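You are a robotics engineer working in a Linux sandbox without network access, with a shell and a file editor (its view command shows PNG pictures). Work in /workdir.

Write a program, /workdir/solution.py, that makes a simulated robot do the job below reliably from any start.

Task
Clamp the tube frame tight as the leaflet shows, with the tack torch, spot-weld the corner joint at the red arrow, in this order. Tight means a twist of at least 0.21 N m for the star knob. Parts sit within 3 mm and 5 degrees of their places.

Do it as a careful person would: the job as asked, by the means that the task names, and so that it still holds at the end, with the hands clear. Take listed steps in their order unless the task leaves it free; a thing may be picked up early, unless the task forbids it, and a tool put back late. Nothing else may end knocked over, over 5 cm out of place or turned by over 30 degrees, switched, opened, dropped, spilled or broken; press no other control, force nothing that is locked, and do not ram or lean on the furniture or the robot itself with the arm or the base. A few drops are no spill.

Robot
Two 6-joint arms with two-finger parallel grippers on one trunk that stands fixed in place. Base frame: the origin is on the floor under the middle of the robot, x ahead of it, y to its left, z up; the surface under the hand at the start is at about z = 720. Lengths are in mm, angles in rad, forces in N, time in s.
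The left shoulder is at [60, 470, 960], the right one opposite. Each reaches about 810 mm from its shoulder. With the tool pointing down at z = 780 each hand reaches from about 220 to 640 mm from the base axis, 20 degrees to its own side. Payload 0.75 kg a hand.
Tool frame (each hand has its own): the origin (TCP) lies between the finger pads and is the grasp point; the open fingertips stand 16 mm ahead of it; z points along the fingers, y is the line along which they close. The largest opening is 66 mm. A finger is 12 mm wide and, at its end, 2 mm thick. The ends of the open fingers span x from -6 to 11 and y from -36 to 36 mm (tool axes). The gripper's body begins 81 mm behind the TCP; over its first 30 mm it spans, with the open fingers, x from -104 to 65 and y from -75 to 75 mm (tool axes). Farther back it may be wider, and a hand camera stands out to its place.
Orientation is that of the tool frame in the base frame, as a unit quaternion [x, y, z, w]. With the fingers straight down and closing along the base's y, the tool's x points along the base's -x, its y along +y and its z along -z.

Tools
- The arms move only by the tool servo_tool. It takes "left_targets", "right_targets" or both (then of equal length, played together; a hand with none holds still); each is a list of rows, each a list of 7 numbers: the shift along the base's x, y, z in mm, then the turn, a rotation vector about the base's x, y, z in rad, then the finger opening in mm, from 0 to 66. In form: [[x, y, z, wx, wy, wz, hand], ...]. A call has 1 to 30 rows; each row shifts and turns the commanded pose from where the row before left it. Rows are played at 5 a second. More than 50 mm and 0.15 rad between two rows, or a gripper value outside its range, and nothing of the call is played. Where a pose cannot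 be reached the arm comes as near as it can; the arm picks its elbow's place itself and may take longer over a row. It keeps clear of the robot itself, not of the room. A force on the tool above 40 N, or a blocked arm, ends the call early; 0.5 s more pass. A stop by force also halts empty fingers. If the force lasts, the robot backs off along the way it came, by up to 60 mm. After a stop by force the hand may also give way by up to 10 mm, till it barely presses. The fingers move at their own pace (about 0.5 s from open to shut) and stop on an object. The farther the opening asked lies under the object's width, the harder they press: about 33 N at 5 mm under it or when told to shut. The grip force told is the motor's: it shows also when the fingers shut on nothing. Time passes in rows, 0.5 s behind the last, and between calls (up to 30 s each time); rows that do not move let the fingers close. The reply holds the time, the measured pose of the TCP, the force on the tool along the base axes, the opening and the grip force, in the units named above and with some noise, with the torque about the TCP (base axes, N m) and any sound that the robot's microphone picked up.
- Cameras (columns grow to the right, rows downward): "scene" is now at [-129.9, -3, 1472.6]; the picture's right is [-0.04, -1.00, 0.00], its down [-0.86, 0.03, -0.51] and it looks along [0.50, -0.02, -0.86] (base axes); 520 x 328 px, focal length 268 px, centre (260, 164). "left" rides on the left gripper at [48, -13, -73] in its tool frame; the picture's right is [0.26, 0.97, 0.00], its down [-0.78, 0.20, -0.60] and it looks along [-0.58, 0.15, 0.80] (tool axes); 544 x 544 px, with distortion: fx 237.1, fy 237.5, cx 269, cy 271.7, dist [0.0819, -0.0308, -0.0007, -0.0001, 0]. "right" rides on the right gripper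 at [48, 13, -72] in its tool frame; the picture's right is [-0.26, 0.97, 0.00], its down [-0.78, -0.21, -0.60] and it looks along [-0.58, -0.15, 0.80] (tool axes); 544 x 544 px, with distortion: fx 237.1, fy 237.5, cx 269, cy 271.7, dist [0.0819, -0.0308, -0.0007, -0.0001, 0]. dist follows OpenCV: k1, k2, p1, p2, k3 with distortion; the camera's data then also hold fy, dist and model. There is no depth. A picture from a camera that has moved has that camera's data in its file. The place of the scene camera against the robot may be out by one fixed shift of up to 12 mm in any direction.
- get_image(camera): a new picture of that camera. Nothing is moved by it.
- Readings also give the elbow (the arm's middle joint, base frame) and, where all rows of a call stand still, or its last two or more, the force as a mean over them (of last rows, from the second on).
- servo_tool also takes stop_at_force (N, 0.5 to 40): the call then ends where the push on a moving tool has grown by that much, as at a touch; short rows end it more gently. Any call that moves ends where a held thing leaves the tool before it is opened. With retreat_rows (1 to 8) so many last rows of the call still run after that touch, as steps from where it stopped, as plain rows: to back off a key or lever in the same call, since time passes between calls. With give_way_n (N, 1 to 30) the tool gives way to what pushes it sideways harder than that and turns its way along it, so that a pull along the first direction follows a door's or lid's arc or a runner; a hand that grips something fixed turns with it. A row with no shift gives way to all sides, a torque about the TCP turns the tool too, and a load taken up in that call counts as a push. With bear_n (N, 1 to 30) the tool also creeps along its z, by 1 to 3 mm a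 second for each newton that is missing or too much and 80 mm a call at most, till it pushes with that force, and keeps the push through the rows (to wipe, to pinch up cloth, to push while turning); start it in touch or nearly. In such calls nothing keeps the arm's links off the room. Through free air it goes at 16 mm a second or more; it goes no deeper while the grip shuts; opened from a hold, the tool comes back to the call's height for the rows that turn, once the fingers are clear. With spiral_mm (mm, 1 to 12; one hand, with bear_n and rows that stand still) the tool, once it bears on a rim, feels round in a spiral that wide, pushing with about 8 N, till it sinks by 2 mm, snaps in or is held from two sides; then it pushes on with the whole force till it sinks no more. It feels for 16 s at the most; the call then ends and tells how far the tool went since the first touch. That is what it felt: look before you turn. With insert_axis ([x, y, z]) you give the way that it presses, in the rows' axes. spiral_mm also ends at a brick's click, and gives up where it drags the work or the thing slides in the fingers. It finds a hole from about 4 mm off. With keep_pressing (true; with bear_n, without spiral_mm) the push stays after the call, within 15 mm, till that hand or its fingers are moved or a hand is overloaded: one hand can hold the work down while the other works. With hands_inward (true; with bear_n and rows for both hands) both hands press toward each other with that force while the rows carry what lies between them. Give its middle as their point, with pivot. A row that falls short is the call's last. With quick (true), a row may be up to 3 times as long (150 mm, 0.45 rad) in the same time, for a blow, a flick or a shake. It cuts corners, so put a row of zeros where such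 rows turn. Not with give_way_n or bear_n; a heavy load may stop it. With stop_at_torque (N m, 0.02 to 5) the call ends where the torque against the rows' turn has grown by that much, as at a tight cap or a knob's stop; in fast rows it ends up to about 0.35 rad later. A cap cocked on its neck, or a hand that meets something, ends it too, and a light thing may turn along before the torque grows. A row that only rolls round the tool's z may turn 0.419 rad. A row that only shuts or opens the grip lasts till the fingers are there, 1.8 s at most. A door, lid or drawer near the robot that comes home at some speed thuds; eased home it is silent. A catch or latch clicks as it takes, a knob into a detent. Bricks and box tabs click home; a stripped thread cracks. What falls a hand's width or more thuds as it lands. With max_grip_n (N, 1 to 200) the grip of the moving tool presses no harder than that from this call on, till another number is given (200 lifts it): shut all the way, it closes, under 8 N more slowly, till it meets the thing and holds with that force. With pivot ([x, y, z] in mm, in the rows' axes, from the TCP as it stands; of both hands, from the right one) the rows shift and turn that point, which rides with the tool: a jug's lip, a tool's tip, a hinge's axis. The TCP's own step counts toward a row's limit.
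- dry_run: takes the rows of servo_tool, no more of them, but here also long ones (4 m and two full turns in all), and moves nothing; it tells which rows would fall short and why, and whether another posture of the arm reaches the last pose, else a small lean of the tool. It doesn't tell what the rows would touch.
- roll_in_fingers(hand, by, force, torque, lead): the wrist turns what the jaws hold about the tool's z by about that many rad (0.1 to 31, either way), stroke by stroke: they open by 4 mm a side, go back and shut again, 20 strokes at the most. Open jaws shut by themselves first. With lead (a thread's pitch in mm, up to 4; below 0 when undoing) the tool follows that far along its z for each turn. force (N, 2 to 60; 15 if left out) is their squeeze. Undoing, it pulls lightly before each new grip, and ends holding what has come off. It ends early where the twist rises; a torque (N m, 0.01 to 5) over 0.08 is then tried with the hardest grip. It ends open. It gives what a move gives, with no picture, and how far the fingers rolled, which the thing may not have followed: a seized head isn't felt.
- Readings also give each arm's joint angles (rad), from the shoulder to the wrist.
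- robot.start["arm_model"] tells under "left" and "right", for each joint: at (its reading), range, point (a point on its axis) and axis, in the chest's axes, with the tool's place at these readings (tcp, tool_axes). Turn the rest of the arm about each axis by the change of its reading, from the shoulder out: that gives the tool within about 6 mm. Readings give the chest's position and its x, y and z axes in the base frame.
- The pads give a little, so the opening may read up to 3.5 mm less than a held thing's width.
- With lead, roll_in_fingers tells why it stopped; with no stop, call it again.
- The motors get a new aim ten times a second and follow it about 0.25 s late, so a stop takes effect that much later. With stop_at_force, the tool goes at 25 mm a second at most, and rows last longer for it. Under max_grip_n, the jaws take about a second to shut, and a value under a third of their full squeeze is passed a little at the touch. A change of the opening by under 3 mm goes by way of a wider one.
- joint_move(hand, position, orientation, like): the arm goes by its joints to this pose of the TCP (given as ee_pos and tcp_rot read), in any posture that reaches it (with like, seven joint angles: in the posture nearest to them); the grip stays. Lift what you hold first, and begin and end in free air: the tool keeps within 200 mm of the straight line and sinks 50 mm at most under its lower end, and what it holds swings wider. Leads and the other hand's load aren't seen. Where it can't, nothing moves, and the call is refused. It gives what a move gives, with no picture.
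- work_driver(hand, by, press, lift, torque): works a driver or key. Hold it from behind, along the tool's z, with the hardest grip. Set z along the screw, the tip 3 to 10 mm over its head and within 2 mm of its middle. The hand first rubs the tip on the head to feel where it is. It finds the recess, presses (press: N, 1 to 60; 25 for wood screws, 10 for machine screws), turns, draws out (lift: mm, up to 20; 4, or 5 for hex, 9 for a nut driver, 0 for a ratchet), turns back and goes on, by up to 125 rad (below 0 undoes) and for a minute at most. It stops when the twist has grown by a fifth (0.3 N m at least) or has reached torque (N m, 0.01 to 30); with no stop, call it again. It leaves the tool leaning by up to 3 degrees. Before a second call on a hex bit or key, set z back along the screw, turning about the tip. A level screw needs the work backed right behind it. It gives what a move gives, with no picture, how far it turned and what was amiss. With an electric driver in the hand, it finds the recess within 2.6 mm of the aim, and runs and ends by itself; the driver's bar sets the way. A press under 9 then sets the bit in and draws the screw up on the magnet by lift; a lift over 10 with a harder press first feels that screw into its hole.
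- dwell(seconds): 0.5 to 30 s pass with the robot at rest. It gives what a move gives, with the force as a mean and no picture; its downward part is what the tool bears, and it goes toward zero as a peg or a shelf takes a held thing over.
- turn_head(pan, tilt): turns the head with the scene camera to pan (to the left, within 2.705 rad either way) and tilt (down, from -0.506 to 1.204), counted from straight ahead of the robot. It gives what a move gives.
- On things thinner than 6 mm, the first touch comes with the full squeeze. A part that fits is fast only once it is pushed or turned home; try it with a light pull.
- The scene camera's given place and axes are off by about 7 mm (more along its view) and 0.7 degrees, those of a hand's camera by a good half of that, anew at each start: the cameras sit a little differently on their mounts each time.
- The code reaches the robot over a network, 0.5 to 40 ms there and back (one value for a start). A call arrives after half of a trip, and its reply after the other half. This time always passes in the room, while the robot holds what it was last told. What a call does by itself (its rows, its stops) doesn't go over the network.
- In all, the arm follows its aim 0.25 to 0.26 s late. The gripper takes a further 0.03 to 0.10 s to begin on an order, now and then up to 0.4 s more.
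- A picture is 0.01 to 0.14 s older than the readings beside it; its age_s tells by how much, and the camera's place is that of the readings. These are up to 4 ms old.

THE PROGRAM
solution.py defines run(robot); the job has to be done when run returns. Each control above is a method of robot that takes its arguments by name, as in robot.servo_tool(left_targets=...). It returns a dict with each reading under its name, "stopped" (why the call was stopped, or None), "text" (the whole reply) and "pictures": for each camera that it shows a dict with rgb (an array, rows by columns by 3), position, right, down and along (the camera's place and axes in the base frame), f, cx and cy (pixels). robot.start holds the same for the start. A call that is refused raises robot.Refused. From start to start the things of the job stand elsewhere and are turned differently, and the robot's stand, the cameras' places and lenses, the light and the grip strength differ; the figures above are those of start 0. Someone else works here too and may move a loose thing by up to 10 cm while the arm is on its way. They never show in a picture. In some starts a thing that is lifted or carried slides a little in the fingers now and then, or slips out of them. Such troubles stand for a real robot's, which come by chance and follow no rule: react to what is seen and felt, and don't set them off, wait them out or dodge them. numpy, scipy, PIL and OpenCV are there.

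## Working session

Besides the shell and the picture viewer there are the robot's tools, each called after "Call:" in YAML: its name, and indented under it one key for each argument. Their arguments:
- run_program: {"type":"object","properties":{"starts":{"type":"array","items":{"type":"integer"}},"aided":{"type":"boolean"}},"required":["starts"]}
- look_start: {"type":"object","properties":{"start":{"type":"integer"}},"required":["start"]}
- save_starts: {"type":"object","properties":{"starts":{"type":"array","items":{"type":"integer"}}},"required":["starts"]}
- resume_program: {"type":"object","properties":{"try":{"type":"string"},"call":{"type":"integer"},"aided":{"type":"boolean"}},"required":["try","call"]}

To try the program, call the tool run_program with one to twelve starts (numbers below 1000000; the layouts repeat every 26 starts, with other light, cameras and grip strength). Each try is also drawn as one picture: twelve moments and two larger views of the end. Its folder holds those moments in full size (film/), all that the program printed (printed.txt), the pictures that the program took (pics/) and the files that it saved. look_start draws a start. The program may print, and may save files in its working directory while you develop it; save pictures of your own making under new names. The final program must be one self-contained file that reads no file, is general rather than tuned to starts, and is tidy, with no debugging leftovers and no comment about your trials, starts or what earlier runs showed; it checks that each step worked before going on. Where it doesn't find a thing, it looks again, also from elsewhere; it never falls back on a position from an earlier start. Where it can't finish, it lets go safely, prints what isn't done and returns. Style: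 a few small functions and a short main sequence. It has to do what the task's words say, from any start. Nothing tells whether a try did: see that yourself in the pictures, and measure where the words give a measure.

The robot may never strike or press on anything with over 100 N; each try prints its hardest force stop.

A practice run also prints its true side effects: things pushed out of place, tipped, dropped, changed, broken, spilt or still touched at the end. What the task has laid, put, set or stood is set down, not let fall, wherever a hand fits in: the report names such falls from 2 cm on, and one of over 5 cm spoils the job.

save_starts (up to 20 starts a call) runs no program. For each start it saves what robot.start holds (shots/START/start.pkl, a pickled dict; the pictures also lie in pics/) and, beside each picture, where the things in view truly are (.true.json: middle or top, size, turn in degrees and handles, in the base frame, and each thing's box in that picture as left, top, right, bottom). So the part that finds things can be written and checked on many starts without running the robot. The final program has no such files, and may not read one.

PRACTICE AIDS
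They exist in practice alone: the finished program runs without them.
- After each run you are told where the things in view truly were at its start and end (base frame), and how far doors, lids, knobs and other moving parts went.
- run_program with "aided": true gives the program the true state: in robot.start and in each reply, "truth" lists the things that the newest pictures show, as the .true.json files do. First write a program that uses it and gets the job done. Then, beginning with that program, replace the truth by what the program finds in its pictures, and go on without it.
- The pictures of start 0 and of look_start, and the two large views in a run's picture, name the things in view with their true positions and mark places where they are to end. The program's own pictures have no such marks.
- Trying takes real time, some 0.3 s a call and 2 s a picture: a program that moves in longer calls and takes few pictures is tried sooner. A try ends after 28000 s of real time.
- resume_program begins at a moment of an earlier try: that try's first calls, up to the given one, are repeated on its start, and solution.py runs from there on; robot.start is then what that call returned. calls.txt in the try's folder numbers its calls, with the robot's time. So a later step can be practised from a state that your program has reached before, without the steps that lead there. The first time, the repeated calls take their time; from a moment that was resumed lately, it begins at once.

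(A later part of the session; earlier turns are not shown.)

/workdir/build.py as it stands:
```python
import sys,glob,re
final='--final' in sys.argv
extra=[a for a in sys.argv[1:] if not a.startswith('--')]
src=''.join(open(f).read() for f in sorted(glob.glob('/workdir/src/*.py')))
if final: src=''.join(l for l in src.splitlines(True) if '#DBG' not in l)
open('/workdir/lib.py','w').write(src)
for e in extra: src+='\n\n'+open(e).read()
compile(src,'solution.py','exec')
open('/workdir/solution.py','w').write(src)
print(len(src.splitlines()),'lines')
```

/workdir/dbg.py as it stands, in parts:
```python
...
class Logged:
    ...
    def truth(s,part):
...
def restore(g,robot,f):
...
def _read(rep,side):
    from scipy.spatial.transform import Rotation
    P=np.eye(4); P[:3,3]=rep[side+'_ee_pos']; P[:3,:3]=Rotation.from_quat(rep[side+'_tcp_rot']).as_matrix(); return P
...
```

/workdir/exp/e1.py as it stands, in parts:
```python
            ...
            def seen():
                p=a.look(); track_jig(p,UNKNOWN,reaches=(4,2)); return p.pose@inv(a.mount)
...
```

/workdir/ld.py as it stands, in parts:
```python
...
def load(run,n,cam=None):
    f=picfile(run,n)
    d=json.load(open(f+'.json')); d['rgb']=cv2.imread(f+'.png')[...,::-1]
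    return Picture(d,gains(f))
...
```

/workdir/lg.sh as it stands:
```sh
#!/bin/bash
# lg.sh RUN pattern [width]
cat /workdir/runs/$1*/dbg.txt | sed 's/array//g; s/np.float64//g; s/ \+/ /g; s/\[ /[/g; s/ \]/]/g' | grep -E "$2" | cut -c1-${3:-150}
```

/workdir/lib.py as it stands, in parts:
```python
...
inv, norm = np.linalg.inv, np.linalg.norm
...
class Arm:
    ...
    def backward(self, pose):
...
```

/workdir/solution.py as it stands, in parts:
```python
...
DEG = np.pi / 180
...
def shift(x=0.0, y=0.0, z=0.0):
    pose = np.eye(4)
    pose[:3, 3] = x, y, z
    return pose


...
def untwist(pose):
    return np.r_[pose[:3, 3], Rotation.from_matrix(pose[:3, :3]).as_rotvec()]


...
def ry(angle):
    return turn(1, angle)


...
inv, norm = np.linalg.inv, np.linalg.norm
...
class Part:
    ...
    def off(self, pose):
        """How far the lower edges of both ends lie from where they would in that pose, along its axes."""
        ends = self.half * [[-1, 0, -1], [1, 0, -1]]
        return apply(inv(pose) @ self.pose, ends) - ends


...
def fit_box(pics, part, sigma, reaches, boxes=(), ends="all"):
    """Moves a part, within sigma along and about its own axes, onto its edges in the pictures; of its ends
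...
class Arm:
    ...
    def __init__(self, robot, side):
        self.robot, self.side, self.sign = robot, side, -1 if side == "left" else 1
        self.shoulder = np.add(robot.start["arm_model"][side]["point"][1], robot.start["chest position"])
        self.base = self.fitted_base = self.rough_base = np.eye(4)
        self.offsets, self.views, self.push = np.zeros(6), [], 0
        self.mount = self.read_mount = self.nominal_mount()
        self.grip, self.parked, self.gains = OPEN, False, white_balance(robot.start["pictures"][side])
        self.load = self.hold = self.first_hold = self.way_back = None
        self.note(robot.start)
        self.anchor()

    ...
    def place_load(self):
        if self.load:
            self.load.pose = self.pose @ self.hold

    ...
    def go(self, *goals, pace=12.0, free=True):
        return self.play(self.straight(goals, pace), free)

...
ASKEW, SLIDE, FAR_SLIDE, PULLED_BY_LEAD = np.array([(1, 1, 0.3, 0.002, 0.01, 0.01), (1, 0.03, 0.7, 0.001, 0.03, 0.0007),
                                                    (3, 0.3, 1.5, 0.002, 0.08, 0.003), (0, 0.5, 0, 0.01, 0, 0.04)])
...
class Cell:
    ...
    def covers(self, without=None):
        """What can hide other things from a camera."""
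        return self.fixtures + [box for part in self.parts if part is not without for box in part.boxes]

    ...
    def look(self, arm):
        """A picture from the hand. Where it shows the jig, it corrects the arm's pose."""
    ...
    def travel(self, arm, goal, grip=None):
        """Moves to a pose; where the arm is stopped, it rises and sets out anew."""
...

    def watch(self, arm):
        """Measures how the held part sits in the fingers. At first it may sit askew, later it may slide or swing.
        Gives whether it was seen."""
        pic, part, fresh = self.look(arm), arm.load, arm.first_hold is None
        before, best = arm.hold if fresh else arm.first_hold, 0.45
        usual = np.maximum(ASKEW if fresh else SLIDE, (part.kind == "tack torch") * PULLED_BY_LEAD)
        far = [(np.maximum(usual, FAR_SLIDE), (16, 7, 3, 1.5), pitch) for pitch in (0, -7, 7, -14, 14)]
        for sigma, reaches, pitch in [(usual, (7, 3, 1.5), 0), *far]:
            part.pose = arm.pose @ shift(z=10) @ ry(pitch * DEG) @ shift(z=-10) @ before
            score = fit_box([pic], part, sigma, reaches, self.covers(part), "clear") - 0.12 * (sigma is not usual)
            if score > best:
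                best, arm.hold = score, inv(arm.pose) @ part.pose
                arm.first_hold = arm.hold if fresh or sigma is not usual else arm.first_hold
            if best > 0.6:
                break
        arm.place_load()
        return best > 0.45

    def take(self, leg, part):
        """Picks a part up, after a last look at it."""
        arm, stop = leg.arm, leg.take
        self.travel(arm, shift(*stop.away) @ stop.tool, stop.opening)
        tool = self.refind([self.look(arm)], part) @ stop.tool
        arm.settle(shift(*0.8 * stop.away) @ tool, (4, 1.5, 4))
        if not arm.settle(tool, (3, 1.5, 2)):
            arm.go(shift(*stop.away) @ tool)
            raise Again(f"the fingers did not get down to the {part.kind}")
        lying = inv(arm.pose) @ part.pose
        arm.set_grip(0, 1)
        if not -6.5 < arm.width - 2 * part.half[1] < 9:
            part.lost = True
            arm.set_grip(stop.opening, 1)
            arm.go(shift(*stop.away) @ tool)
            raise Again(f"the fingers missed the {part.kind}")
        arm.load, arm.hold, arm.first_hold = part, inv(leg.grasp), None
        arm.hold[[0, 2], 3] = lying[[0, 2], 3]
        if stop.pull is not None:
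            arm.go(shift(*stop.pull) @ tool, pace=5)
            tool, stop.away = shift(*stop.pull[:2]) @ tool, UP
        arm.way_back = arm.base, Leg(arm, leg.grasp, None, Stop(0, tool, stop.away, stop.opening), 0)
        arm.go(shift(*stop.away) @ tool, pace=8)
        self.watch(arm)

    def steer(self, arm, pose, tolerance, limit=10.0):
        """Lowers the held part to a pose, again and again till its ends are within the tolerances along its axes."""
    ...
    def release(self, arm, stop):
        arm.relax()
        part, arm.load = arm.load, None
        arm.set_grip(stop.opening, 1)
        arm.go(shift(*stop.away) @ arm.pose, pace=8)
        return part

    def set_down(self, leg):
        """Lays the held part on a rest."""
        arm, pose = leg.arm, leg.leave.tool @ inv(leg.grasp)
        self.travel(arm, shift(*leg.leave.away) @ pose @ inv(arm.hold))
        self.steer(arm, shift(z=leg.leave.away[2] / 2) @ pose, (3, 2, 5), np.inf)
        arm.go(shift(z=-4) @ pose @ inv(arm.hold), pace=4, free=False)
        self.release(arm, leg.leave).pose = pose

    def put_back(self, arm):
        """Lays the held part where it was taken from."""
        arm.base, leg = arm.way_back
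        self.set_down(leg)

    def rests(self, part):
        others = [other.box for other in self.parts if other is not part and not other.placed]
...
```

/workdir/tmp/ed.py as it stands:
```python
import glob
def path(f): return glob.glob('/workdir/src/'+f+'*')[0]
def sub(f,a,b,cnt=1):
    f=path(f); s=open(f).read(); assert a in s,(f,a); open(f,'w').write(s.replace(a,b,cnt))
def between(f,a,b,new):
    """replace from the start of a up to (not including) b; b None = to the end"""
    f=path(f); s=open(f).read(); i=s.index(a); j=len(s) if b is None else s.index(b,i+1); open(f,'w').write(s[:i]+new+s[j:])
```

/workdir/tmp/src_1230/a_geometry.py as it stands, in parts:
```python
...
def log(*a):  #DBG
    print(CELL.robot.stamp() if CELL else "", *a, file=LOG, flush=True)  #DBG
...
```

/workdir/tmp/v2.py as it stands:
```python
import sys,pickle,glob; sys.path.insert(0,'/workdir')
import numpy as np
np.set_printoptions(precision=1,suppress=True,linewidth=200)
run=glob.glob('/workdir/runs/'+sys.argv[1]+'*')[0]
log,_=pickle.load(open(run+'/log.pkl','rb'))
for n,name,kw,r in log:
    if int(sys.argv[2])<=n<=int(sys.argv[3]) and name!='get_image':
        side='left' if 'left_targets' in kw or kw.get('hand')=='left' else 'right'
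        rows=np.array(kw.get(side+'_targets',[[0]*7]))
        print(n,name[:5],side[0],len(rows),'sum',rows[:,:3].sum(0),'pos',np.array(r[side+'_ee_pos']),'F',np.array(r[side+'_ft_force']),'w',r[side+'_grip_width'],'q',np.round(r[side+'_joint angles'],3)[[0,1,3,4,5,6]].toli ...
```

```bash
cd /workdir; cp -r src tmp/src_1430; cp solution.py tmp/final_060.py; cd tmp; python3 - <<'E'
from ed import *
between('f_','    def watch(self, arm):','    def take(self, leg, part):','''    def watch(self, arm):
        """Measures how the held part sits in the fingers. At first it may sit askew; later it may slide,
        swing or spring back to where it sat before. Gives whether it was seen."""
        pic, part, best = self.look(arm), arm.load, 0.45
        usual = np.maximum(SLIDE if arm.holds else ASKEW, (part.kind == "tack torch") * PULLED_BY_LEAD)
        near = [(hold, usual, (7, 3, 1.5)) for hold in arm.holds[::-1] or [arm.hold]]
        far = [(shift(z=10) @ ry(pitch * DEG) @ shift(z=-10) @ near[0][0], np.maximum(usual, FAR_SLIDE), (16, 7, 3, 1.5))
               for pitch in (0, -7, 7, -14, 14)]
        for index, (hold, sigma, reaches) in enumerate(near + far):
            part.pose = arm.pose @ hold
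            score = fit_box([pic], part, sigma, reaches, self.covers(part), "clear") - 0.12 * (index > 0)
            log("watch", index, len(near), round(float(score), 2), getattr(part, "info", None), untwist(inv(arm.pose @ near[0][0]) @ part.pose) * [1, 1, 1, 57, 57, 57], self.robot.truth(part)) if score > best else 0  #DBG
            if score > best:
                best, arm.hold, anew = score, inv(arm.pose) @ part.pose, index > 0 or not arm.holds
            if best > 0.6:
                break
        if best > 0.45 and anew:
            arm.holds.append(arm.hold)
        arm.place_load()
        return best > 0.45

''')
sub('f_','arm.load, arm.hold, arm.first_hold = part, inv(leg.grasp), None','arm.load, arm.hold, arm.holds = part, inv(leg.grasp), []')
sub('d_','''        self.load = self.hold = self.first_hold = self.way_back = None
''','''        self.load, self.hold, self.holds, self.way_back = None, None, [], None
''')
between('f_','    def set_down(self, leg):','    def put_back(self, arm):','''    def set_down(self, leg):
        """Lays the held part on a rest. Where it lands too high, it is lifted and aimed anew."""
        arm, pose = leg.arm, leg.leave.tool @ inv(leg.grasp)
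        for _ in range(3):
            self.travel(arm, shift(*leg.leave.away) @ pose @ inv(arm.hold))
            self.watch(arm)
            self.steer(arm, shift(z=leg.leave.away[2] / 2) @ pose, (3, 2, 5), np.inf)
            arm.go(shift(z=-4) @ pose @ inv(arm.hold), pace=4, free=False)
            log("down", arm.load.off(pose).ravel())  #DBG
            if arm.load.off(pose)[:, 2].mean() < 8:
                break
        self.release(arm, leg.leave).pose = pose

''')
E
cd ..; grep -n "first_hold" src/*.py; python3 build.py
```

```text
1918 lines
```

Call:
run_program:
  starts: [176,163,173,171]
  aided: true

```text
start 176: the program ran to its end; ended at 2089 s after 1257 calls; force stops 2, the hardest at 40 N; side effects: none; picture: runs/061_start176/film.png
truly, at the start (base frame, mm): long tube middle [474.0, 130.0, 730.0], turned -3.0 degrees; long tube middle [503.0, 184.0, 730.0], turned 2.0 degrees; cross tube middle [395.0, 225.0, 730.0], turned 0.0 degrees; cross tube middle [584.0, 234.0, 730.0], turned 2.0 degrees; cross tube middle [399.0, 280.0, 730.0], turned -4.0 degrees; cross tube middle [574.0, 280.0, 730.0], turned -3.0 degrees; short tube middle [286.0, -354.0, 730.0], turned -93.0 degrees; short tube middle [372.0, -342.0, 730.0], turned -126.0 degrees; short tube middle [468.0, -323.0, 730.0], turned 0.0 degrees; short tube middle [558.0, -413.0, 730.0], turned 6.0 degrees; short tube middle [613.0, -244.0, 730.0], turned 91.0 degrees; short tube middle [594.0, -357.0, 730.0], turned -174.0 degrees; clamp bar middle [498.0, 342.0, 725.0], turned 5.0 degrees; star knob middle [348.0, -537.0, 730.0], turned -159.0 degrees; star knob middle [409.0, -434.0, 730.0], turned -39.0 degrees; tack torch middle [497.0, -530.0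, 800.0], turned 180.0 degrees
truly, at the end (base frame, mm): long tube middle [375.0, -110.0, 742.0], turned -90.0 degrees; long tube middle [555.0, -110.0, 742.0], turned 90.0 degrees; cross tube middle [465.0, -260.0, 742.0], turned -180.0 degrees; cross tube middle [464.0, 40.0, 742.0], turned 0.0 degrees; cross tube middle [465.0, -160.0, 742.0], turned 0.0 degrees; cross tube middle [466.0, -60.0, 742.0], turned -180.0 degrees; short tube middle [430.0, -111.0, 742.0], turned -90.0 degrees; short tube middle [430.0, -210.0, 742.0], turned 90.0 degrees; short tube middle [430.0, -9.0, 742.0], turned -90.0 degrees; short tube middle [500.0, -111.0, 742.0], turned -90.0 degrees; short tube middle [500.0, -9.0, 742.0], turned 90.0 degrees; short tube middle [500.0, -211.0, 742.0], turned -90.0 degrees; clamp bar middle [465.0, -110.0, 757.0], turned -90.0 degrees; star knob middle [465.0, -210.0, 772.0], turned 2.0 degrees; star knob middle [465.0, -10.0, 772.0], turned 13.0 degrees; tack torch middle [499.0, -530.0, 800.0], turned 180.0 degrees
Looking again: the long tube is not in its seat.
Looking again: the long tube is not where it was.
Looking again: the long tube is not where it was.
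Looking again: the long tube is not where it was.
Looking again: the long tube is not where it was.
Looking again: the long tube is not where it was.
Looking again: the bar does not go over the studs.
Looking again: the clamp bar is not in its seat.
The knob is tight at 0.39 N m.
The knob is tight at 0.36 N m.
real 1857 s

start 163: the program ran to its end; ended at 1733 s after 941 calls; force stops 2, the hardest at 40 N; side effects: none; picture: runs/061_start163/film.png
truly, at the start (base frame, mm): long tube middle [600.0, 210.0, 730.0], turned -173.0 degrees; long tube middle [548.0, 280.0, 730.0], turned 2.0 degrees; cross tube middle [421.0, 336.0, 730.0], turned -2.0 degrees; cross tube middle [621.0, 335.0, 730.0], turned 3.0 degrees; cross tube middle [427.0, 394.0, 730.0], turned -2.0 degrees; cross tube middle [650.0, 377.0, 730.0], turned -1.0 degrees; short tube middle [386.0, -216.0, 730.0], turned -4.0 degrees; short tube middle [427.0, -274.0, 730.0], turned -9.0 degrees; short tube middle [533.0, -259.0, 730.0], turned 175.0 degrees; short tube middle [490.0, -339.0, 730.0], turned 152.0 degrees; short tube middle [684.0, -232.0, 730.0], turned -28.0 degrees; short tube middle [639.0, -333.0, 730.0], turned -28.0 degrees; clamp bar middle [589.0, 503.0, 725.0], turned -157.0 degrees; star knob middle [454.0, -415.0, 730.0], turned -165.0 degrees; star knob middle [384.0, -366.0, 730.0], turned -161.0 degrees; tack torch middle [547.0, -430.0, 800.0], turned 180.0 degrees
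truly, at the end (base frame, mm): long tube middle [425.0, -10.0, 742.0], turned 90.0 degrees; long tube middle [605.0, -10.0, 742.0], turned -90.0 degrees; cross tube middle [515.0, -160.0, 742.0], turned 180.0 degrees; cross tube middle [515.0, 140.0, 742.0], turned 0.0 degrees; cross tube middle [516.0, 40.0, 742.0], turned 0.0 degrees; cross tube middle [515.0, -60.0, 742.0], turned 0.0 degrees; short tube middle [550.0, 91.0, 742.0], turned -90.0 degrees; short tube middle [480.0, -111.0, 742.0], turned -90.0 degrees; short tube middle [480.0, 91.0, 742.0], turned 90.0 degrees; short tube middle [480.0, -9.0, 742.0], turned -90.0 degrees; short tube middle [550.0, -111.0, 742.0], turned 90.0 degrees; short tube middle [550.0, -10.0, 742.0], turned 89.0 degrees; clamp bar middle [514.0, -9.0, 757.0], turned 90.0 degrees; star knob middle [515.0, -110.0, 772.0], turned -71.0 degrees; star knob middle [515.0, 90.0, 772.0], turned -80.0 degrees; tack torch middle [549.0, -430.0, 800.0], turned -180.0 degrees
The knob is tight at 0.42 N m.
Looking again: the star knob is not where it was.
The knob is tight at 0.37 N m.
real 1486 s

start 173: the program ran to its end; ended at 1693 s after 970 calls; force stops 0; side effects: none; picture: runs/061_start173/film.png
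truly, at the start (base frame, mm): long tube middle [517.0, 115.0, 730.0], turned -8.0 degrees; long tube middle [520.0, 181.0, 730.0], turned 0.0 degrees; cross tube middle [445.0, 225.0, 730.0], turned 0.0 degrees; cross tube middle [666.0, 231.0, 730.0], turned -7.0 degrees; cross tube middle [460.0, 273.0, 730.0], turned 0.0 degrees; cross tube middle [635.0, 275.0, 730.0], turned 0.0 degrees; short tube middle [418.0, -358.0, 730.0], turned -29.0 degrees; short tube middle [422.0, -439.0, 730.0], turned -176.0 degrees; short tube middle [532.0, -330.0, 730.0], turned -10.0 degrees; short tube middle [542.0, -387.0, 730.0], turned -9.0 degrees; short tube middle [694.0, -353.0, 730.0], turned -71.0 degrees; short tube middle [641.0, -459.0, 730.0], turned 73.0 degrees; clamp bar middle [616.0, 379.0, 725.0], turned 165.0 degrees; star knob middle [492.0, -624.0, 730.0], turned -93.0 degrees; tack torch middle [547.0, -530.0, 800.0], turned 180.0 degrees; frame jig middle [515.0, -110.0, 746.0], turned -90.0 degrees
truly, at the end (base frame, mm): long tube middle [425.0, -110.0, 742.0], turned -90.0 degrees; long tube middle [605.0, -110.0, 742.0], turned -90.0 degrees; cross tube middle [516.0, -260.0, 742.0], turned -180.0 degrees; cross tube middle [516.0, -160.0, 742.0], turned -180.0 degrees; cross tube middle [516.0, 40.0, 742.0], turned 0.0 degrees; cross tube middle [515.0, -60.0, 742.0], turned -180.0 degrees; short tube middle [480.0, -9.0, 742.0], turned -90.0 degrees; short tube middle [480.0, -211.0, 742.0], turned -90.0 degrees; short tube middle [550.0, -9.0, 742.0], turned 90.0 degrees; short tube middle [550.0, -211.0, 742.0], turned -90.0 degrees; short tube middle [550.0, -111.0, 742.0], turned 90.0 degrees; short tube middle [480.0, -110.0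, 742.0], turned -90.0 degrees; clamp bar middle [516.0, -109.0, 757.0], turned 90.0 degrees; star knob middle [515.0, -210.0, 772.0], turned -61.0 degrees; star knob middle [515.0, -10.0, 772.0], turned -106.0 degrees; tack torch middle [552.0, -529.0, 800.0], turned -180.0 degrees
The knob is tight at 0.40 N m.
The knob is tight at 0.39 N m.
Looking again: no bead shows on the joint.
real 1483 s

start 171: the program ran to its end; ended at 1657 s after 921 calls; force stops 0; side effects: none; picture: runs/061_start171/film.png
truly, at the start (base frame, mm): long tube middle [522.0, 156.0, 730.0], turned -4.0 degrees; long tube middle [540.0, 213.0, 730.0], turned 1.0 degrees; cross tube middle [448.0, 266.0, 730.0], turned -4.0 degrees; cross tube middle [632.0, 271.0, 730.0], turned 2.0 degrees; cross tube middle [450.0, 322.0, 730.0], turned 3.0 degrees; cross tube middle [636.0, 321.0, 730.0], turned 4.0 degrees; short tube middle [414.0, -344.0, 730.0], turned -120.0 degrees; short tube middle [358.0, -367.0, 730.0], turned 88.0 degrees; short tube middle [583.0, -260.0, 730.0], turned 0.0 degrees; short tube middle [393.0, -264.0, 730.0], turned -11.0 degrees; short tube middle [730.0, -281.0, 730.0], turned 13.0 degrees; short tube middle [597.0, -328.0, 730.0], turned 31.0 degrees; clamp bar middle [514.0, 425.0, 725.0], turned -15.0 degrees; star knob middle [499.0, -292.0, 730.0], turned 2.0 degrees; star knob middle [525.0, -559.0, 730.0], turned -43.0 degrees; tack torch middle [547.0, -480.0, 800.0], turned 180.0 degrees
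truly, at the end (base frame, mm): long tube middle [425.0, -60.0, 742.0], turned 90.0 degrees; long tube middle [605.0, -60.0, 742.0], turned -90.0 degrees; cross tube middle [515.0, -210.0, 742.0], turned -180.0 degrees; cross tube middle [516.0, 90.0, 742.0], turned 0.0 degrees; cross tube middle [515.0, -110.0, 742.0], turned 0.0 degrees; cross tube middle [516.0, -10.0, 742.0], turned 0.0 degrees; short tube middle [480.0, -161.0, 742.0], turned 90.0 degrees; short tube middle [480.0, -59.0, 742.0], turned -90.0 degrees; short tube middle [480.0, 41.0, 742.0], turned 90.0 degrees; short tube middle [550.0, 40.0, 742.0], turned 90.0 degrees; short tube middle [550.0, -60.0, 742.0], turned 90.0 degrees; short tube middle [550.0, -161.0, 742.0], turned 90.0 degrees; clamp bar middle [515.0, -60.0, 757.0], turned -90.0 degrees; star knob middle [515.0, 40.0, 772.0], turned 121.0 degrees; star knob middle [515.0, -160.0, 772.0], turned -145.0 degrees; tack torch middle [550.0, -481.0, 800.0], turned -180.0 degrees
Looking again: the long tube is not where it was.
The knob is tight at 0.37 N m.
The knob is tight at 0.35 N m.
real 1448 s
```

```bash
cd /workdir; ./lg.sh 061_start176 "" 200 | awk '/LEG clamp/{f=1} /LEG star/{f=0} f' | grep -vE "steer" | head -48
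```

```text
[639 1041s] LEG clamp bar [0. 0.] from [34. 452. -7.] left s 0.0 lean 0.0 cost [19.8 0.77 1.49] [-163. 80. -7.]
[641 1065s] refind clamp bar [1. 0.97 0.97 0.94 0.94] (281, 281, 57, 51) [-2.12 0.85 -0. -0. 0. 0.05] T-err [-0.73 0.76 -0.] yaw 0.2 tilt 0/0.0
[641 1065s] take ((0.8), ([0., 0., 28.]), None)
[643 1067s] refind clamp bar [1. 0.97 0.97 0.94 0.94] (154, 154, 33, 33) [-1.25 -0.04 0. -0. -0. 0.02] T-err [-1.97 0.61 -0.] yaw 0.2 tilt 0/0.0
[646 1070s] gripped 24.4 [-1.02 -0.49 -0.21] 33.3
[648 1072s] watch 0 1 1.0 (126, 126, 33, 33) [-0.18 -0.09 -0.16 -0. -0. -0.09] T-err [-1.7 0.56 -0.61] yaw 0.1 tilt 1/0.7
[650 1078s] watch 0 1 1.0 (126, 126, 33, 33) [-0.06 0. -0.11 -0. -0.09 -0.02] T-err [0.98 1.03 -1.03] yaw -0.3 tilt 0/0.3
[652 1079s] watch 0 1 1.0 (126, 126, 33, 33) [-0.08 0. -0.11 -0. -0.09 -0.02] T-err [0.63 0.98 -0.21] yaw -0.3 tilt 0/0.3
[654 1082s] down [1.31 0.78 -1.68 1.3 -0.28 -0.06]
[657 1086s] LEG clamp bar [0. 0.] from [-163. 80. -7.] right s 0.0 lean 0.0 cost [4.5 1.48 0.93] True
[660 1101s] refind clamp bar [1. 0.97 0.97 0.94 0.94] (285, 285, 57, 57) [3.19 0.41 -0. 0. -0. -0.33] T-err [-0.59 -0.19 -0.] yaw -0.3 tilt 0/0.0
[660 1101s] take ((1.8), ([0., 0., 28.]), None)
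[662 1103s] refind clamp bar [1. 0.97 0.97 0.94 0.94] (157, 157, 33, 33) [2.02 -0.25 0. -0. 0. -0.02] T-err [-0.85 -2.2 -0.] yaw -0.3 tilt 0/0.0
[665 1106s] gripped 24.4 [-1.25 -0.42 -1.16] 33.2
[667 1108s] watch 0 1 1.0 (106, 106, 33, 33) [-0.14 0.48 -0.2 0. -0.41 -0.07] T-err [-0.68 -1.67 -0.94] yaw -0.4 tilt 0/0.5
[669 1111s] watch 0 1 1.0 (107, 107, 33, 33) [0.23 -0. -0.37 0. -0.11 0.01] T-err [-0.02 -2.7 -0.75] yaw 0.2 tilt 0/0.1
[671 1112s] watch 0 1 1.0 (106, 106, 33, 33) [0.17 -0. -0.25 0. -0.07 0.01] T-err [-0.91 -2.43 -0.08] yaw -0.0 tilt 0/0.6
[674 1115s] watch 0 1 1.0 (107, 107, 33, 33) [0.22 -0. -0.33 0. -0.35 0.] T-err [0.24 -2.89 0.04] yaw -0.1 tilt 0/0.2
[674 1115s] lowered [-0.9 -0.86 20.31 -0.9 -1.58 19.77]
[676 1117s] watch 0 1 1.0 (108, 108, 33, 33) [0.09 -0. -0.32 0. -0.21 -0.01] T-err [-0.61 -2.91 -0.56] yaw 0.0 tilt 1/0.8
[679 1120s] watch 0 1 1.0 (107, 107, 33, 33) [0.04 0. -0.51 0. 0.1 -0.05] T-err [-0.26 -3.08 -0.02] yaw 0.3 tilt 0/0.3
[679 1120s] lowered [1.93 -3.5 19.84 1.93 -2.02 20.12]
[681 1122s] watch 0 1 1.0 (106, 106, 33, 33) [-0.03 0. -0.57 -0. 0.16 -0.06] T-err [-0.51 -2.79 -0.53] yaw 0.1 tilt 0/0.1
[685 1127s] watch 0 1 1.0 (107, 107, 33, 33) [-0.06 0. -0.54 -0. 0.17 -0.06] T-err [-0.03 -2.41 -0.08] yaw -0.2 tilt 0/0.2
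[685 1127s] lowered [0.6 -2.39 19.69 0.6 -3.59 20.14]
[687 1128s] watch 0 1 1.0 (108, 108, 33, 33) [-0.2 0. -0.59 -0. 0.32 -0.07] T-err [-0.9 -3.22 -0.72] yaw -0.2 tilt 0/0.2
[690 1132s] watch 0 1 1.0 (108, 108, 33, 33) [-0.26 0. -0.59 -0. 0.19 -0.08] T-err [0.12 -2.63 -0.1] yaw 0.1 tilt 0/0.3
[690 1132s] lowered [1.39 -2.37 19.33 1.39 -1.91 20.47]
[692 1133s] watch 0 1 1.0 (108, 108, 33, 33) [-0.3 0. -0.64 -0. 0.17 -0.08] T-err [-0.88 -3.1 -0.56] yaw 0.1 tilt 0/0.1
[695 1136s] watch 0 1 1.0 (107, 107, 33, 33) [-0.4 0. -0.62 -0. 0.03 -0.08] T-err [-0.57 -3.27 -0.49] yaw 0.0 tilt 0/0.4
[695 1136s] lowered [0.76 -2.5 18.67 0.75 -2.4 20.36]
[697 1138s] watch 0 1 1.0 (106, 106, 33, 33) [-0.54 0. -0.58 -0. -0.02 -0.08] T-err [-0.57 -3.54 -0.46] yaw 0.1 tilt 0/0.1
[699 1140s] watch 0 1 0.93 (108, 100, 33, 24) [-1.03 0. -0.67 -0. -0.46 -0.08] T-err [-0.14 -4.15 -0.6] yaw 0.1 tilt 0/0.6
[699 1140s] lowered [0.92 -1.09 17.67 0.9 -0.65 21.13]
[701 1142s] watch 0 1 0.92 (107, 98, 33, 24) [-1. 0. -0.73 0. -0.44 -0.07] T-err [-0.83 -4.15 -0.74] yaw 0.1 tilt 0/0.2
[704 1145s] watch 0 1 1.0 (109, 109, 33, 24) [-0.9 0. -0.7 0. -0.71 -0.08] T-err [-0.22 -3.43 -0.44] yaw -0.2 tilt 0/0.7
[704 1145s] lowered [1.62 -2.24 17.99 1.61 -3.4 21.12]
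[706 1147s] watch 0 1 0.99 (109, 108, 33, 24) [-0.9 0. -0.66 0. -0.68 -0.08] T-err [-0.57 -3.92 -0.57] yaw -0.2 tilt 1/0.2
[709 1150s] watch 0 1 0.97 (107, 104, 33, 24) [-0.89 0. -0.66 0. -1.12 -0.08] T-err [-0.91 -3.69 -0.58] yaw 0.2 tilt 0/0.6
[709 1150s] lowered [1.37 -2.53 17.86 1.35 -1.69 20.98]
[711 1152s] watch 0 1 0.92 (107, 98, 33, 24) [-0.95 0. -0.64 0. -1.13 -0.08] T-err [0.04 -3.66 -0.47] yaw 0.2 tilt 1/0.1
[713 1153s] watch 0 1 1.0 (110, 110, 33, 27) [-0.54 0. -0.55 0. -1.94 -0.09] T-err [-0.19 -3.3 -0.97] yaw 0.2 tilt 0/0.4
[713 1153s] lowered [-2.26 -1.22 17.95 -2.27 -0.38 20.1]
[715 1155s] watch 0 1 1.0 (111, 111, 33, 28) [-0.59 0. -0.64 0. -1.88 -0.09] T-err [-0.2 -2.89 -0.93] yaw 0.1 tilt 1/0.2
[719 1160s] watch 0 1 0.99 (113, 112, 33, 24) [-0.52 0. -0.58 0. -2.18 -0.09] T-err [-0.04 -2.91 -0.4] yaw -0.0 tilt 0/0.5
[719 1160s] lowered [2.13 -2.97 18.45 2.12 -2.99 20.74]
[721 1162s] watch 0 1 0.97 (113, 110, 33, 24) [-0.88 0. -0.57 0. -2.42 -0.09] T-err [-0.3 -4.1 -0.69] yaw -0.1 tilt 1/0.2
[725 1166s] watch 0 1 1.0 (112, 112, 33, 24) [-0.65 0. -0.61 0. -2.71 -0.09] T-err [-0.02 -3.92 -0.36] yaw 0.1 tilt 0/0.6
```

```bash
cd /workdir; ./lg.sh 061_start176 "" 230 | awk '/LEG long/{f=1} /LEG cross/{f=0} f' | grep -E "LEG|AGAIN|refind|check|found|in\?|cut" | head -60
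```

```text
[52 108s] LEG long tube [-90. 0.] from [9. 240. -2.] left s 0.0 lean -28.0 cost [3.86 0.33 1.69] True
[56 120s] refind long tube [0.7 0.67 0.67 -0.06 0.2] (321, 312, 16, 3) [1.74 0.73 -0. 0. 0. 0.18] T-err [-1.41 -0.27 -0.] yaw -0.3 tilt 0/0.0
[58 123s] refind long tube [1. 0.97 0.97 0.94 0.64] (182, 176, 8, 4) [-2.87 0.03 0. -0. 0. 0.03] T-err [1.45 -0.46 0.] yaw -0.3 tilt 0/0.0
[76 153s] in? [-1.73 -0.12 3.85 -1.79 0.59 -1.91]
[83 161s] check 0.84 (521, 511, 0, 0) [0.02 0.44 -0.88 0.02 0.34 -0.31] T-err [-0.39 0. -0.59] yaw -0.0 tilt 0/0.1
[83 161s] LEG long tube [90. 0.] from [39. 294. -2.] left s 0.0 lean -10.0 cost [15.06 0.16 2.66] [-58. 100. 17.8]
[85 174s] refind long tube [1. 0.96 0.97 0.93 0.94] (293, 292, 8, 8) [-2.56 0.03 -0. 0. -0. -0.08] T-err [-1.44 0.07 -0.] yaw 0.1 tilt 0/0.0
[87 176s] refind long tube [0.96 0.94 0.91 0.92 0.88] (160, 150, 8, 8) [0.41 -0.22 -0. -0. 0. 0.11] T-err [-1.03 -0.13 -0.] yaw 0.2 tilt 0/0.0
[100 193s] LEG long tube [90. 0.] from [-58. 100. 18.] right s 0.0 lean -20.0 cost [5.19 2.74 1.68] True
[105 210s] refind long tube [0.99 0.96 0.96 0.93 0.85] (525, 522, 23, 15) [-1.45 -1.19 -1.18 -0. -0.07 0.3] T-err [0.19 -0.45 -1.38] yaw 0.3 tilt 0/0.1
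[107 212s] refind long tube [1. 0.97 0.97 0.94 0.94] (261, 261, 8, 8) [-0.65 0.17 -0. 0. 0. 0.05] T-err [0.02 -1.1 -1.38] yaw 0.3 tilt 0/0.1
[122 230s] in? [-0.41 -0.19 0.59 -0.41 0.13 -0.71]
[129 237s] check 0.82 (429, 352, 0, 0) [-0.14 2.17 10.56 -0.27 -4.16 3.99] T-err [-5. -3. 0.28] yaw -0.1 tilt 25/1.2
[129 237s] AGAIN the long tube is not in its seat
[131 242s] LEG long tube [90. 0.] from [89. -0. 17.] right s 0.0 lean -20.0 cost [2.95 0.49 1.68] True
[135 252s] refind long tube [0.44 0.41 0.32 0.38 0.75] (461, 375, 16, 16) [2.8 -0.3 1.56 -0. -0.2 -0.03] T-err [-5.36 -5.83 1.78] yaw -0.2 tilt 25/1.0
[137 254s] refind long tube [0.33 0.31 0.3 0.11 -0.06] (273, 86, 8, 0) [-9.2 2.97 -0. 0. 0. 0.3] T-err [-2.2 3.3 1.93] yaw 0.1 tilt 25/1.0
[137 254s] AGAIN the long tube is not where it was
[143 266s] found 2 long tube [88.64 -5.71 18.89] 1.65 False False T-err [-5.36 -8.71 1.89] yaw -0.0 tilt 25/1.5
[143 266s] LEG long tube [90. 0.] from [89. -6. 19.] right s 0.0 lean -20.0 cost [2.85 0.39 1.68] True
[147 281s] refind long tube [0.44 0.77 0.41 0.75 0.38 0.49] (444, 352, 0, 0) [1.62 0.06 -0.22 0. 0.46 -0.13] T-err [-5.39 -7.08 1.71] yaw -0.2 tilt 25/1.1
[149 283s] refind long tube [0.35 0.31 0.14 -0.06 0.11 0.03] (254, 83, 0, 0) [9.64 -2.97 -0. -0. -0. 0.29] T-err [-2.23 2.49 1.89] yaw 0.1 tilt 25/1.1
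[149 283s] AGAIN the long tube is not where it was
[155 295s] found 2 long tube [88.67 -5.75 18.78] 1.63 False False T-err [-5.33 -8.75 1.78] yaw -0.0 tilt 25/1.6
[155 295s] LEG long tube [90. 0.] from [89. -6. 19.] right s 0.0 lean -20.0 cost [2.85 0.39 1.68] True
[159 310s] refind long tube [0.35 0.78 0.32 0.75 0.38 0.51] (459, 372, 0, 0) [1.54 0.09 -0.27 0. 0.57 -0.15] T-err [-5.4 -7.2 1.56] yaw -0.2 tilt 25/1.0
[161 313s] refind long tube [0.35 -0.03 0.32 -0.06 0.11 0.03] (249, 83, 0, 0) [10.31 -2.92 -0. -0. -0. 0.27] T-err [-2.27 3.04 1.74] yaw 0.1 tilt 25/1.0
[161 313s] AGAIN the long tube is not where it was
[167 325s] found 2 long tube [88.66 -5.79 18.81] 1.66 False False T-err [-5.34 -8.79 1.81] yaw -0.0 tilt 25/1.6
[167 325s] LEG long tube [90. 0.] from [89. -6. 19.] right s 0.0 lean -20.0 cost [2.85 0.39 1.68] True
[171 339s] refind long tube [0.44 0.78 0.41 0.75 0.38 0.5] (432, 347, 0, 0) [1.58 0.11 -0.14 0. 0.46 -0.14] T-err [-5.43 -7.2 1.71] yaw -0.1 tilt 25/1.1
[173 342s] refind long tube [0.35 -0.03 0.32 -0.06 0.11 0.03] (250, 83, 0, 0) [10.07 -2.98 -0. 0. -0. 0.25] T-err [-2.25 2.8 1.91] yaw 0.1 tilt 25/1.1
[173 342s] AGAIN the long tube is not where it was
[179 354s] found 2 long tube [88.69 -6.03 18.69] 1.62 False False T-err [-5.31 -9.03 1.69] yaw -0.0 tilt 25/1.5
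[179 354s] LEG long tube [90. 0.] from [89. -6. 19.] right s 0.0 lean -20.0 cost [2.85 0.39 1.68] True
[183 369s] refind long tube [0.35 0.78 0.41 0.75 0.38 0.5] (447, 359, 0, 0) [2.05 0.14 0.13 0. 0.49 -0.14] T-err [-5.42 -6.97 1.87] yaw -0.2 tilt 25/1.1
[185 371s] refind long tube [0.33 -0.03 0.3 -0.06 0.11 0.02] (262, 84, 0, 0) [9.81 -3.03 -0. -0. -0. 0.26] T-err [-2.18 2.78 2.05] yaw 0.1 tilt 25/1.1
[185 371s] AGAIN the long tube is not where it was
[191 384s] found 2 long tube [88.71 -5.94 18.75] 1.63 False False T-err [-5.29 -8.94 1.75] yaw -0.0 tilt 25/1.6
[191 384s] LEG long tube [90. 0.] from [89. -6. 19.] right s 0.0 lean -20.0 cost [2.85 0.39 1.68] True
[195 398s] refind long tube [0.44 0.78 0.49 0.75 0.38 0.51] (440, 356, 0, 0) [1.64 0.14 -0.15 0. 0.51 -0.15] T-err [-5.4 -7.29 1.64] yaw -0.2 tilt 25/1.1
[197 401s] refind long tube [0.56 0.52 0.14 -0.06 0.11 0.22] (159, 83, 0, 0) [9.86 -2.97 -0. 0. -0. 0.22] T-err [-2.23 2.5 1.83] yaw 0.1 tilt 25/1.1
[217 422s] in? [-3.22 -0.15 11.04 -3.28 0.47 5.13]
[229 439s] cut short right stopped in row 2 (right hand): the force on the tool passed its limit at 40 N (the readings are from after the stop); the commanded pose is now the measured one t: 439.0
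[233 441s] in? [0.96 0.06 6.91 0.96 1.19 7.8]
[252 464s] in? [-1.18 1.22 2.67 -1.2 2.24 5.37]
[267 482s] in? [-4.25 0.89 8.28 -4.31 0.4 2.23]
[274 489s] check 0.84 (454, 453, 0, 0) [0.01 -0.41 0.12 0.01 -0.51 0.34] T-err [-0.46 0. 0.23] yaw -0.0 tilt 0/0.0
```

```bash
cd /workdir; ./lg.sh 061_start176 "^\[(10[6-9]|11[0-9]|12[0-9]) " 200; python3 tmp/v2.py 061_start176 112 127 | cut -c1-170; cat tmp/tl.py | head -30
```

```text
[107 212s] refind long tube [1. 0.97 0.97 0.94 0.94] (261, 261, 8, 8) [-0.65 0.17 -0. 0. 0. 0.05] T-err [0.02 -1.1 -1.38] yaw 0.3 tilt 0/0.1
[113 219s] gripped 19.4 [-1.73 -0.56 1.74] 32.5
[115 220s] watch 0 1 0.84 (128, 128, 3, 3) [-0.76 -0.19 -0.17 0. 0.08 -0.15] T-err [-0.59 -0.23 -2.56] yaw -0.1 tilt 0/0.3
[117 224s] watch 0 1 0.84 (129, 129, 0, 0) [0. 0. -0.15 -0. -0.21 0.] T-err [-0.28 -0.08 -1.46] yaw -0.5 tilt 0/0.4
[119 226s] watch 0 1 1.0 (129, 129, 4, 4) [-0.43 -0. -0.3 0. -0.18 0.01] T-err [-0.64 0.46 -1.71] yaw 0.0 tilt 2/1.5
[119 226s] steer [1.23 1.31 -1.36 1.22 1.31 0.44]
[120 229s] wiggle [0.3 -1.55 0.92 0.29 -0.39 -0.88]
[121 230s] press [0.3 -1.55 0.82 0.29 -0.39 -0.98]
[122 230s] watch 0 1 1.0 (130, 130, 8, 8) [-1.03 -0. -0.49 0. -0.39 -0.03] T-err [0.02 0.37 -2.06] yaw 0.1 tilt 0/0.4
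[122 230s] in? [-0.41 -0.19 0.59 -0.41 0.13 -0.71]
[129 237s] check 0.82 (429, 352, 0, 0) [-0.14 2.17 10.56 -0.27 -4.16 3.99] T-err [-5. -3. 0.28] yaw -0.1 tilt 25/1.2
[129 237s] AGAIN the long tube is not in its seat
112 servo r 2 sum [1.  0.3 1.2] pos [409.8 -25.5 758.3] F [-12.  -12.    3.7] w 28.1 q [0.819, 0.874, 1.253, 0.333, 0.831, 2.114] 
113 servo r 1 sum [0. 0. 0.] pos [410.5 -25.9 758.4] F [-8.7 -8.5  3.2] w 19.4 q [0.817, 0.876, 1.251, 0.337, 0.833, 2.112] 
114 servo r 6 sum [ 7.2  6.9 58.4] pos [413.  -24.3 791.1] F [ 6.4  7.4 -6.6] w 19.4 q [0.815, 0.826, 1.229, 0.314, 0.904, 2.149] 
116 servo r 15 sum [ 140.  -124.3  -37.1] pos [ 557.7 -143.1  782.2] F [3.2 1.4 2.8] w 19.4 q [0.48, 1.007, 0.901, 0.339, 1.131, 1.861] 
118 servo r 4 sum [ 1.9 28.2 -3.4] pos [ 558.2 -118.9  773.7] F [-18.1 -11.2   2.7] w 19.4 q [0.506, 1.077, 0.796, 0.368, 1.15, 1.878] 
120 servo r 15 sum [ -1.2  -8.8 -21.8] pos [ 556.7 -123.   753.6] F [-22.8 -11.4   4.1] w 19.4 q [0.506, 1.107, 0.803, 0.354, 1.127, 1.871] 
121 servo r 1 sum [-0.7 -0.8 -2. ] pos [ 556.7 -123.   753.5] F [-16.8  -8.2   5.6] w 19.4 q [0.506, 1.107, 0.803, 0.354, 1.127, 1.871] 
123 servo r 1 sum [ 4.2  4.7 15.3] pos [ 560.2 -119.4  760.9] F [-7.5 -3.7  1.7] w 19.4 q [0.508, 1.11, 0.77, 0.353, 1.147, 1.88] 
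124 servo r 1 sum [0. 0. 0.] pos [ 560.4 -119.6  759.2] F [11.4  6.9 -0.1] w 28.4 q [0.508, 1.108, 0.78, 0.354, 1.134, 1.873] 
125 servo r 7 sum [ 4.8  5.6 50.2] pos [ 563.6 -117.1  792. ] F [12.8  7.4 -7.1] w 28.4 q [0.508, 1.063, 0.763, 0.351, 1.18, 1.888] 
126 servo r 7 sum [-36.6   9.7  60.3] pos [ 531.5 -105.7  855.1] F [20.8 12.8 -3.4] w 66.1 q [0.56, 0.895, 0.866, 0.312, 1.253, 1.984] 
import sys,pickle,glob,numpy as np
run=glob.glob('/workdir/runs/'+sys.argv[1])[0]; name=sys.argv[2]; a,b=int(sys.argv[3]),int(sys.argv[4])
log,ex=pickle.load(open(run+'/log.pkl','rb')); last=None
J=np.array(list(map(float,sys.argv[5].split(',')))+[732])
for n,nm,kw,rep in log:
    if a<=n<=b and rep.get('truth'):
        c=sorted((tuple((np.array(t['centre'])-J).round().astype(int).tolist()),t['yaw'],t.get('tilt')) for t in rep['truth'] if t['name']==name)
        if c!=last: print(n,nm,c)
        last=c
```

```bash
cd /workdir; cat tmp/s9.py
```

```text
import sys,time; sys.path.insert(0,'/workdir')
from show import *
import lib, dbg
run='/workdir/runs/059_start124'; log,L=looks(run)
class R:
    start={}
st=sorted(int(f.split('_')[-1][:-4]) for f in glob.glob(run+'/state_*')); k=max(s for s in st if s<780)
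cell=dbg.restore(vars(lib),R(),run+f'/state_{k}.pkl'); arm=cell.right; aim=arm.aim
np.set_printoptions(precision=1)
for n,name,kw,rep in log:
    if n<=k: continue
    if name=='joint_move' and kw['hand']=='right': print('jump',n)
    if 'right_targets' in kw:
        qs=[]
        for r in kw['right_targets']:
            R_=Rotation.from_rotvec(r[3:6]).as_matrix(); aim=aim.copy(); aim[:3,3]+=r[:3]; aim[:3,:3]=R_@aim[:3,:3]; qs.append(arm.backward(aim))
        if 783<=n<=789 or 811<=n<=820:
            q=arm.backward(dbg._read(rep,'right')); print(n,'aim',qs[-1]*1000,'got',q*1000,'| q2 rows',np.array(qs)[-5:,2]*1000,'q4',np.array(qs)[-5:,4]*1000)
```

```bash
cd /workdir; cat > tmp/s10.py <<'E'
"""s10.py RUN side from to : joint aims against readings"""
import sys,time; sys.path.insert(0,'/workdir')
from show import *
import lib, dbg
def aims(run,side):
    log,ex=pickle.load(open(run+'/log.pkl','rb'))
    class R: start={}
    f=sorted(glob.glob(run+'/state_*'))[0]
    arm=getattr(dbg.restore(vars(lib),R(),f),side); aim=None; out=[]
    for n,name,kw,rep in log:
        if name=='joint_move' and kw['hand']==side:
            aim=np.eye(4); aim[:3,3]=kw['position']; aim[:3,:3]=Rotation.from_quat(kw['orientation']).as_matrix()
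        if side+'_targets' in kw and aim is not None:
            qs=[]
            for r in kw[side+'_targets']:
                aim=aim.copy(); aim[:3,3]+=r[:3]; aim[:3,:3]=Rotation.from_rotvec(r[3:6]).as_matrix()@aim[:3,:3]; qs.append(arm.backward(aim))
            if rep['stopped'] or 'out of reach' in rep['text']: aim=None; continue
            out.append((n,np.array(qs),arm.backward(dbg._read(rep,side)),rep,kw[side+'_targets']))
    return out
if __name__=='__main__':
    np.set_printoptions(precision=0,suppress=True,linewidth=200)
    for n,qs,q,rep,rows in aims('/workdir/runs/'+sys.argv[1],sys.argv[2]):
        if int(sys.argv[3])<=n<=int(sys.argv[4]): print(n,'got',q*1000,'aim-got',(qs[-1]-q)*1000,'| q2 rows',qs[-6:,2]*1000,'F',np.array(rep[sys.argv[2]+'_ft_force']))
E
python3 tmp/s10.py 061_start176 right 101 135
```

```text
102 got [ 879.  696. 1219.  259. 1020. 2272.] aim-got [  5.  -4. -18.   2.  -2.   8.] | q2 rows [1287. 1253. 1224. 1201. 1201. 1201.] F [-10. -12.   2.]
104 got [ 788.  900.  824.  259. 1222. 2234.] aim-got [ -4. -10.  -4.   6.   0. -10.] | q2 rows [1124. 1011.  898.  820.  820.  820.] F [-17. -17.  -0.]
106 got [ 816.  824. 1236.  315.  897. 2139.] aim-got [  4. -52.   9.   6. -13.  -2.] | q2 rows [ 994. 1094. 1184. 1246. 1246. 1246.] F [13. 14. -6.]
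108 got [ 820.  832. 1251.  318.  869. 2140.] aim-got [ 0. -8.  3.  8. -2. -9.] | q2 rows [1249. 1254. 1254.] F [2. 0. 4.]
109 got [ 820.  871. 1255.  339.  828. 2109.] aim-got [-1. -5. -2.  1.  1. -0.] | q2 rows [1253. 1253. 1253.] F [1. 2. 5.]
110 got [ 819.  873. 1252.  339.  833. 2107.] aim-got [-2. -6. -3. -1. -1.  5.] | q2 rows [1249. 1249.] F [-1.  1.  4.]
111 got [ 819.  874. 1255.  333.  831. 2114.] aim-got [-3. -7. -8.  2.  3.  3.] | q2 rows [1247. 1247.] F [-1. -0.  4.]
112 got [ 819.  875. 1252.  333.  832. 2114.] aim-got [-4. -8. -9.  3.  4.  4.] | q2 rows [1243. 1243.] F [-12. -12.   4.]
113 got [ 817.  877. 1249.  335.  836. 2114.] aim-got [ -2. -10.  -6.   1.  -0.   4.] | q2 rows [1243.] F [-9. -8.  3.]
114 got [ 815.  826. 1226.  314.  907. 2150.] aim-got [ -1. -56.  -2.   3. -10.  -2.] | q2 rows [1241. 1241. 1241. 1240. 1225. 1225.] F [ 6.  7. -7.]
116 got [ 481. 1006.  900.  336. 1132. 1863.] aim-got [ -3.   3. -20.  10.   8.  -5.] | q2 rows [876. 839. 866. 875. 880. 880.] F [3. 1. 3.]
118 got [ 507. 1077.  795.  366. 1151. 1879.] aim-got [  3.  -5. -19.  10.  -5.  -4.] | q2 rows [817. 776. 777. 777.] F [-18. -11.   3.]
120 got [ 507. 1106.  803.  353. 1126. 1872.] aim-got [ -1. -10.  -7.  -0.  -5.   1.] | q2 rows [834. 845. 831. 820. 809. 797.] F [-23. -11.   4.]
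121 got [ 507. 1106.  803.  353. 1126. 1871.] aim-got [-1. -8. -5. -3. -5.  1.] | q2 rows [798.] F [-17.  -8.   6.]
123 got [ 509. 1111.  767.  352. 1147. 1880.] aim-got [ -3. -28.  11.   8. -13.  -8.] | q2 rows [778.] F [-8. -4.  2.]
124 got [ 508. 1110.  776.  353. 1136. 1875.] aim-got [ -3. -27.   2.   7.  -2.  -3.] | q2 rows [778.] F [11.  7. -0.]
125 got [ 508. 1062.  761.  349. 1180. 1891.] aim-got [  1. -50.  -7.   2.   7.   4.] | q2 rows [769. 767. 763. 759. 754. 754.] F [13.  7. -7.]
126 got [ 560.  896.  865.  311. 1253. 1986.] aim-got [  2. -53.   2.   2.   3.   4.] | q2 rows [794. 822. 849. 868. 868. 868.] F [21. 13. -3.]
128 got [ 596.  767. 1110.  324. 1131. 1983.] aim-got [  1. -54.   4.   4.  -2.  -2.] | q2 rows [ 869.  941. 1042. 1114. 1114. 1114.] F [18. 12. -3.]
130 got [-196.  -86. 2084.    1. 1193. -249.] aim-got [ -7. -28.   7.   1.  -3. -11.] | q2 rows [1982. 2025. 2062. 2091. 2091. 2091.] F [11. -0. -2.]
132 got [ 551.  868.  899.  328. 1236. 1988.] aim-got [  2. -11.  -9.   6.  -1.   4.] | q2 rows [1024.  971.  926.  890.  890.  890.] F [-17. -11.   0.]
134 got [ 592.  743. 1121.  337. 1128. 1991.] aim-got [  0. -55.  16.   7. -15.  -4.] | q2 rows [ 904.  973. 1068. 1137. 1137. 1137.] F [18. 11. -2.]
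```

```bash
cd /workdir; cat > tmp/s11.py <<'E'
import sys,pickle,glob,numpy as np
np.set_printoptions(precision=1,suppress=True,linewidth=200)
D=[]
for run in sorted(r for a in sys.argv[1:] for r in glob.glob('/workdir/runs/'+a+'*')):
    log,ex=pickle.load(open(run+'/log.pkl','rb'))
    for side in ('left','right'):
        calls=[(n,kw[side+'_targets'],rep) for n,nm,kw,rep in log if side+'_targets' in kw]
        for a,b,c in zip(calls,calls[1:],calls[2:]):
            if b[1][-1][6]==0 and 0<c[1][0][6]<45 and len(c[1])==1 and 15<b[2][side+'_grip_width']<28 and b[0]==c[0]-1:
                p=[np.array(x[2][side+'_ee_pos']) for x in (a,b,c)]
                D.append((run[-12:],b[0],side,p[1]-p[0],p[2]-p[1],p[2]-p[0]))
for k,name in((3,'relax'),(4,'open'),(5,'both')):
    A=np.array([d[k] for d in D]); print(name,len(A),'xy pct',np.percentile(np.linalg.norm(A[:,:2],axis=1),[50,90,99,100]),'z pct',np.percentile(A[:,2],[0,1,10,50,90,99,100]))
for d in sorted(D,key=lambda d:-np.linalg.norm(d[3]))[:12]: print(*d)
E
python3 tmp/s11.py 059 061 056
```

```text
relax 419 xy pct [0.3 0.8 2.5 5. ] z pct [-3.  -1.8 -0.3  0.2  1.5  5.1  8. ]
open 419 xy pct [0.4 1.3 2.9 6.8] z pct [-4.2 -2.  -0.4  0.2  1.   3.4  3.7]
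both 419 xy pct [0.6 1.8 4.1 6.9] z pct [-5.9 -2.6 -0.5  0.4  2.3  5.6  8.8]
061_start176 123 right [3.5 3.6 7.4] [ 0.2 -0.2 -1.7] [3.7 3.4 5.7]
061_start171 131 right [2.6 1.4 8. ] [-0.1  0.  -1.8] [2.5 1.4 6.2]
056_start118 171 left [ 2.2 -2.9  6.9] [ 0.4 -0.4 -0.5] [ 2.6 -3.3  6.4]
061_start163 372 right [2.2 2.9 5.1] [ 0.  -0.2 -0.1] [2.2 2.7 5. ]
056_start110 532 left [ 1.5 -1.6  5.2] [ 2.1 -1.7  3.6] [ 3.6 -3.3  8.8]
061_start173 502 left [ 1.  -2.2  5. ] [ 0.  -0.5  0.4] [ 1.  -2.7  5.4]
059_start121 218 left [ 1.7 -1.9  4. ] [ 0.  -0.1  0. ] [ 1.7 -2.   4. ]
056_start120 463 right [0.9 1.6 3.6] [0.1 0.  0.2] [1.  1.6 3.8]
059_start121 301 right [0.9 0.3 3.6] [1.2 1.  0.3] [2.1 1.3 3.9]
061_start173 147 left [ 1.3 -1.7  2.8] [ 0.2  0.1 -0.6] [ 1.5 -1.6  2.2]
061_start163 317 right [1.  0.9 3.1] [0.  0.1 0.1] [1.  1.  3.2]
056_start115 460 left [ 1.1 -1.3  2.9] [ 1.6 -2.1  3.6] [ 2.7 -3.4  6.5]
```

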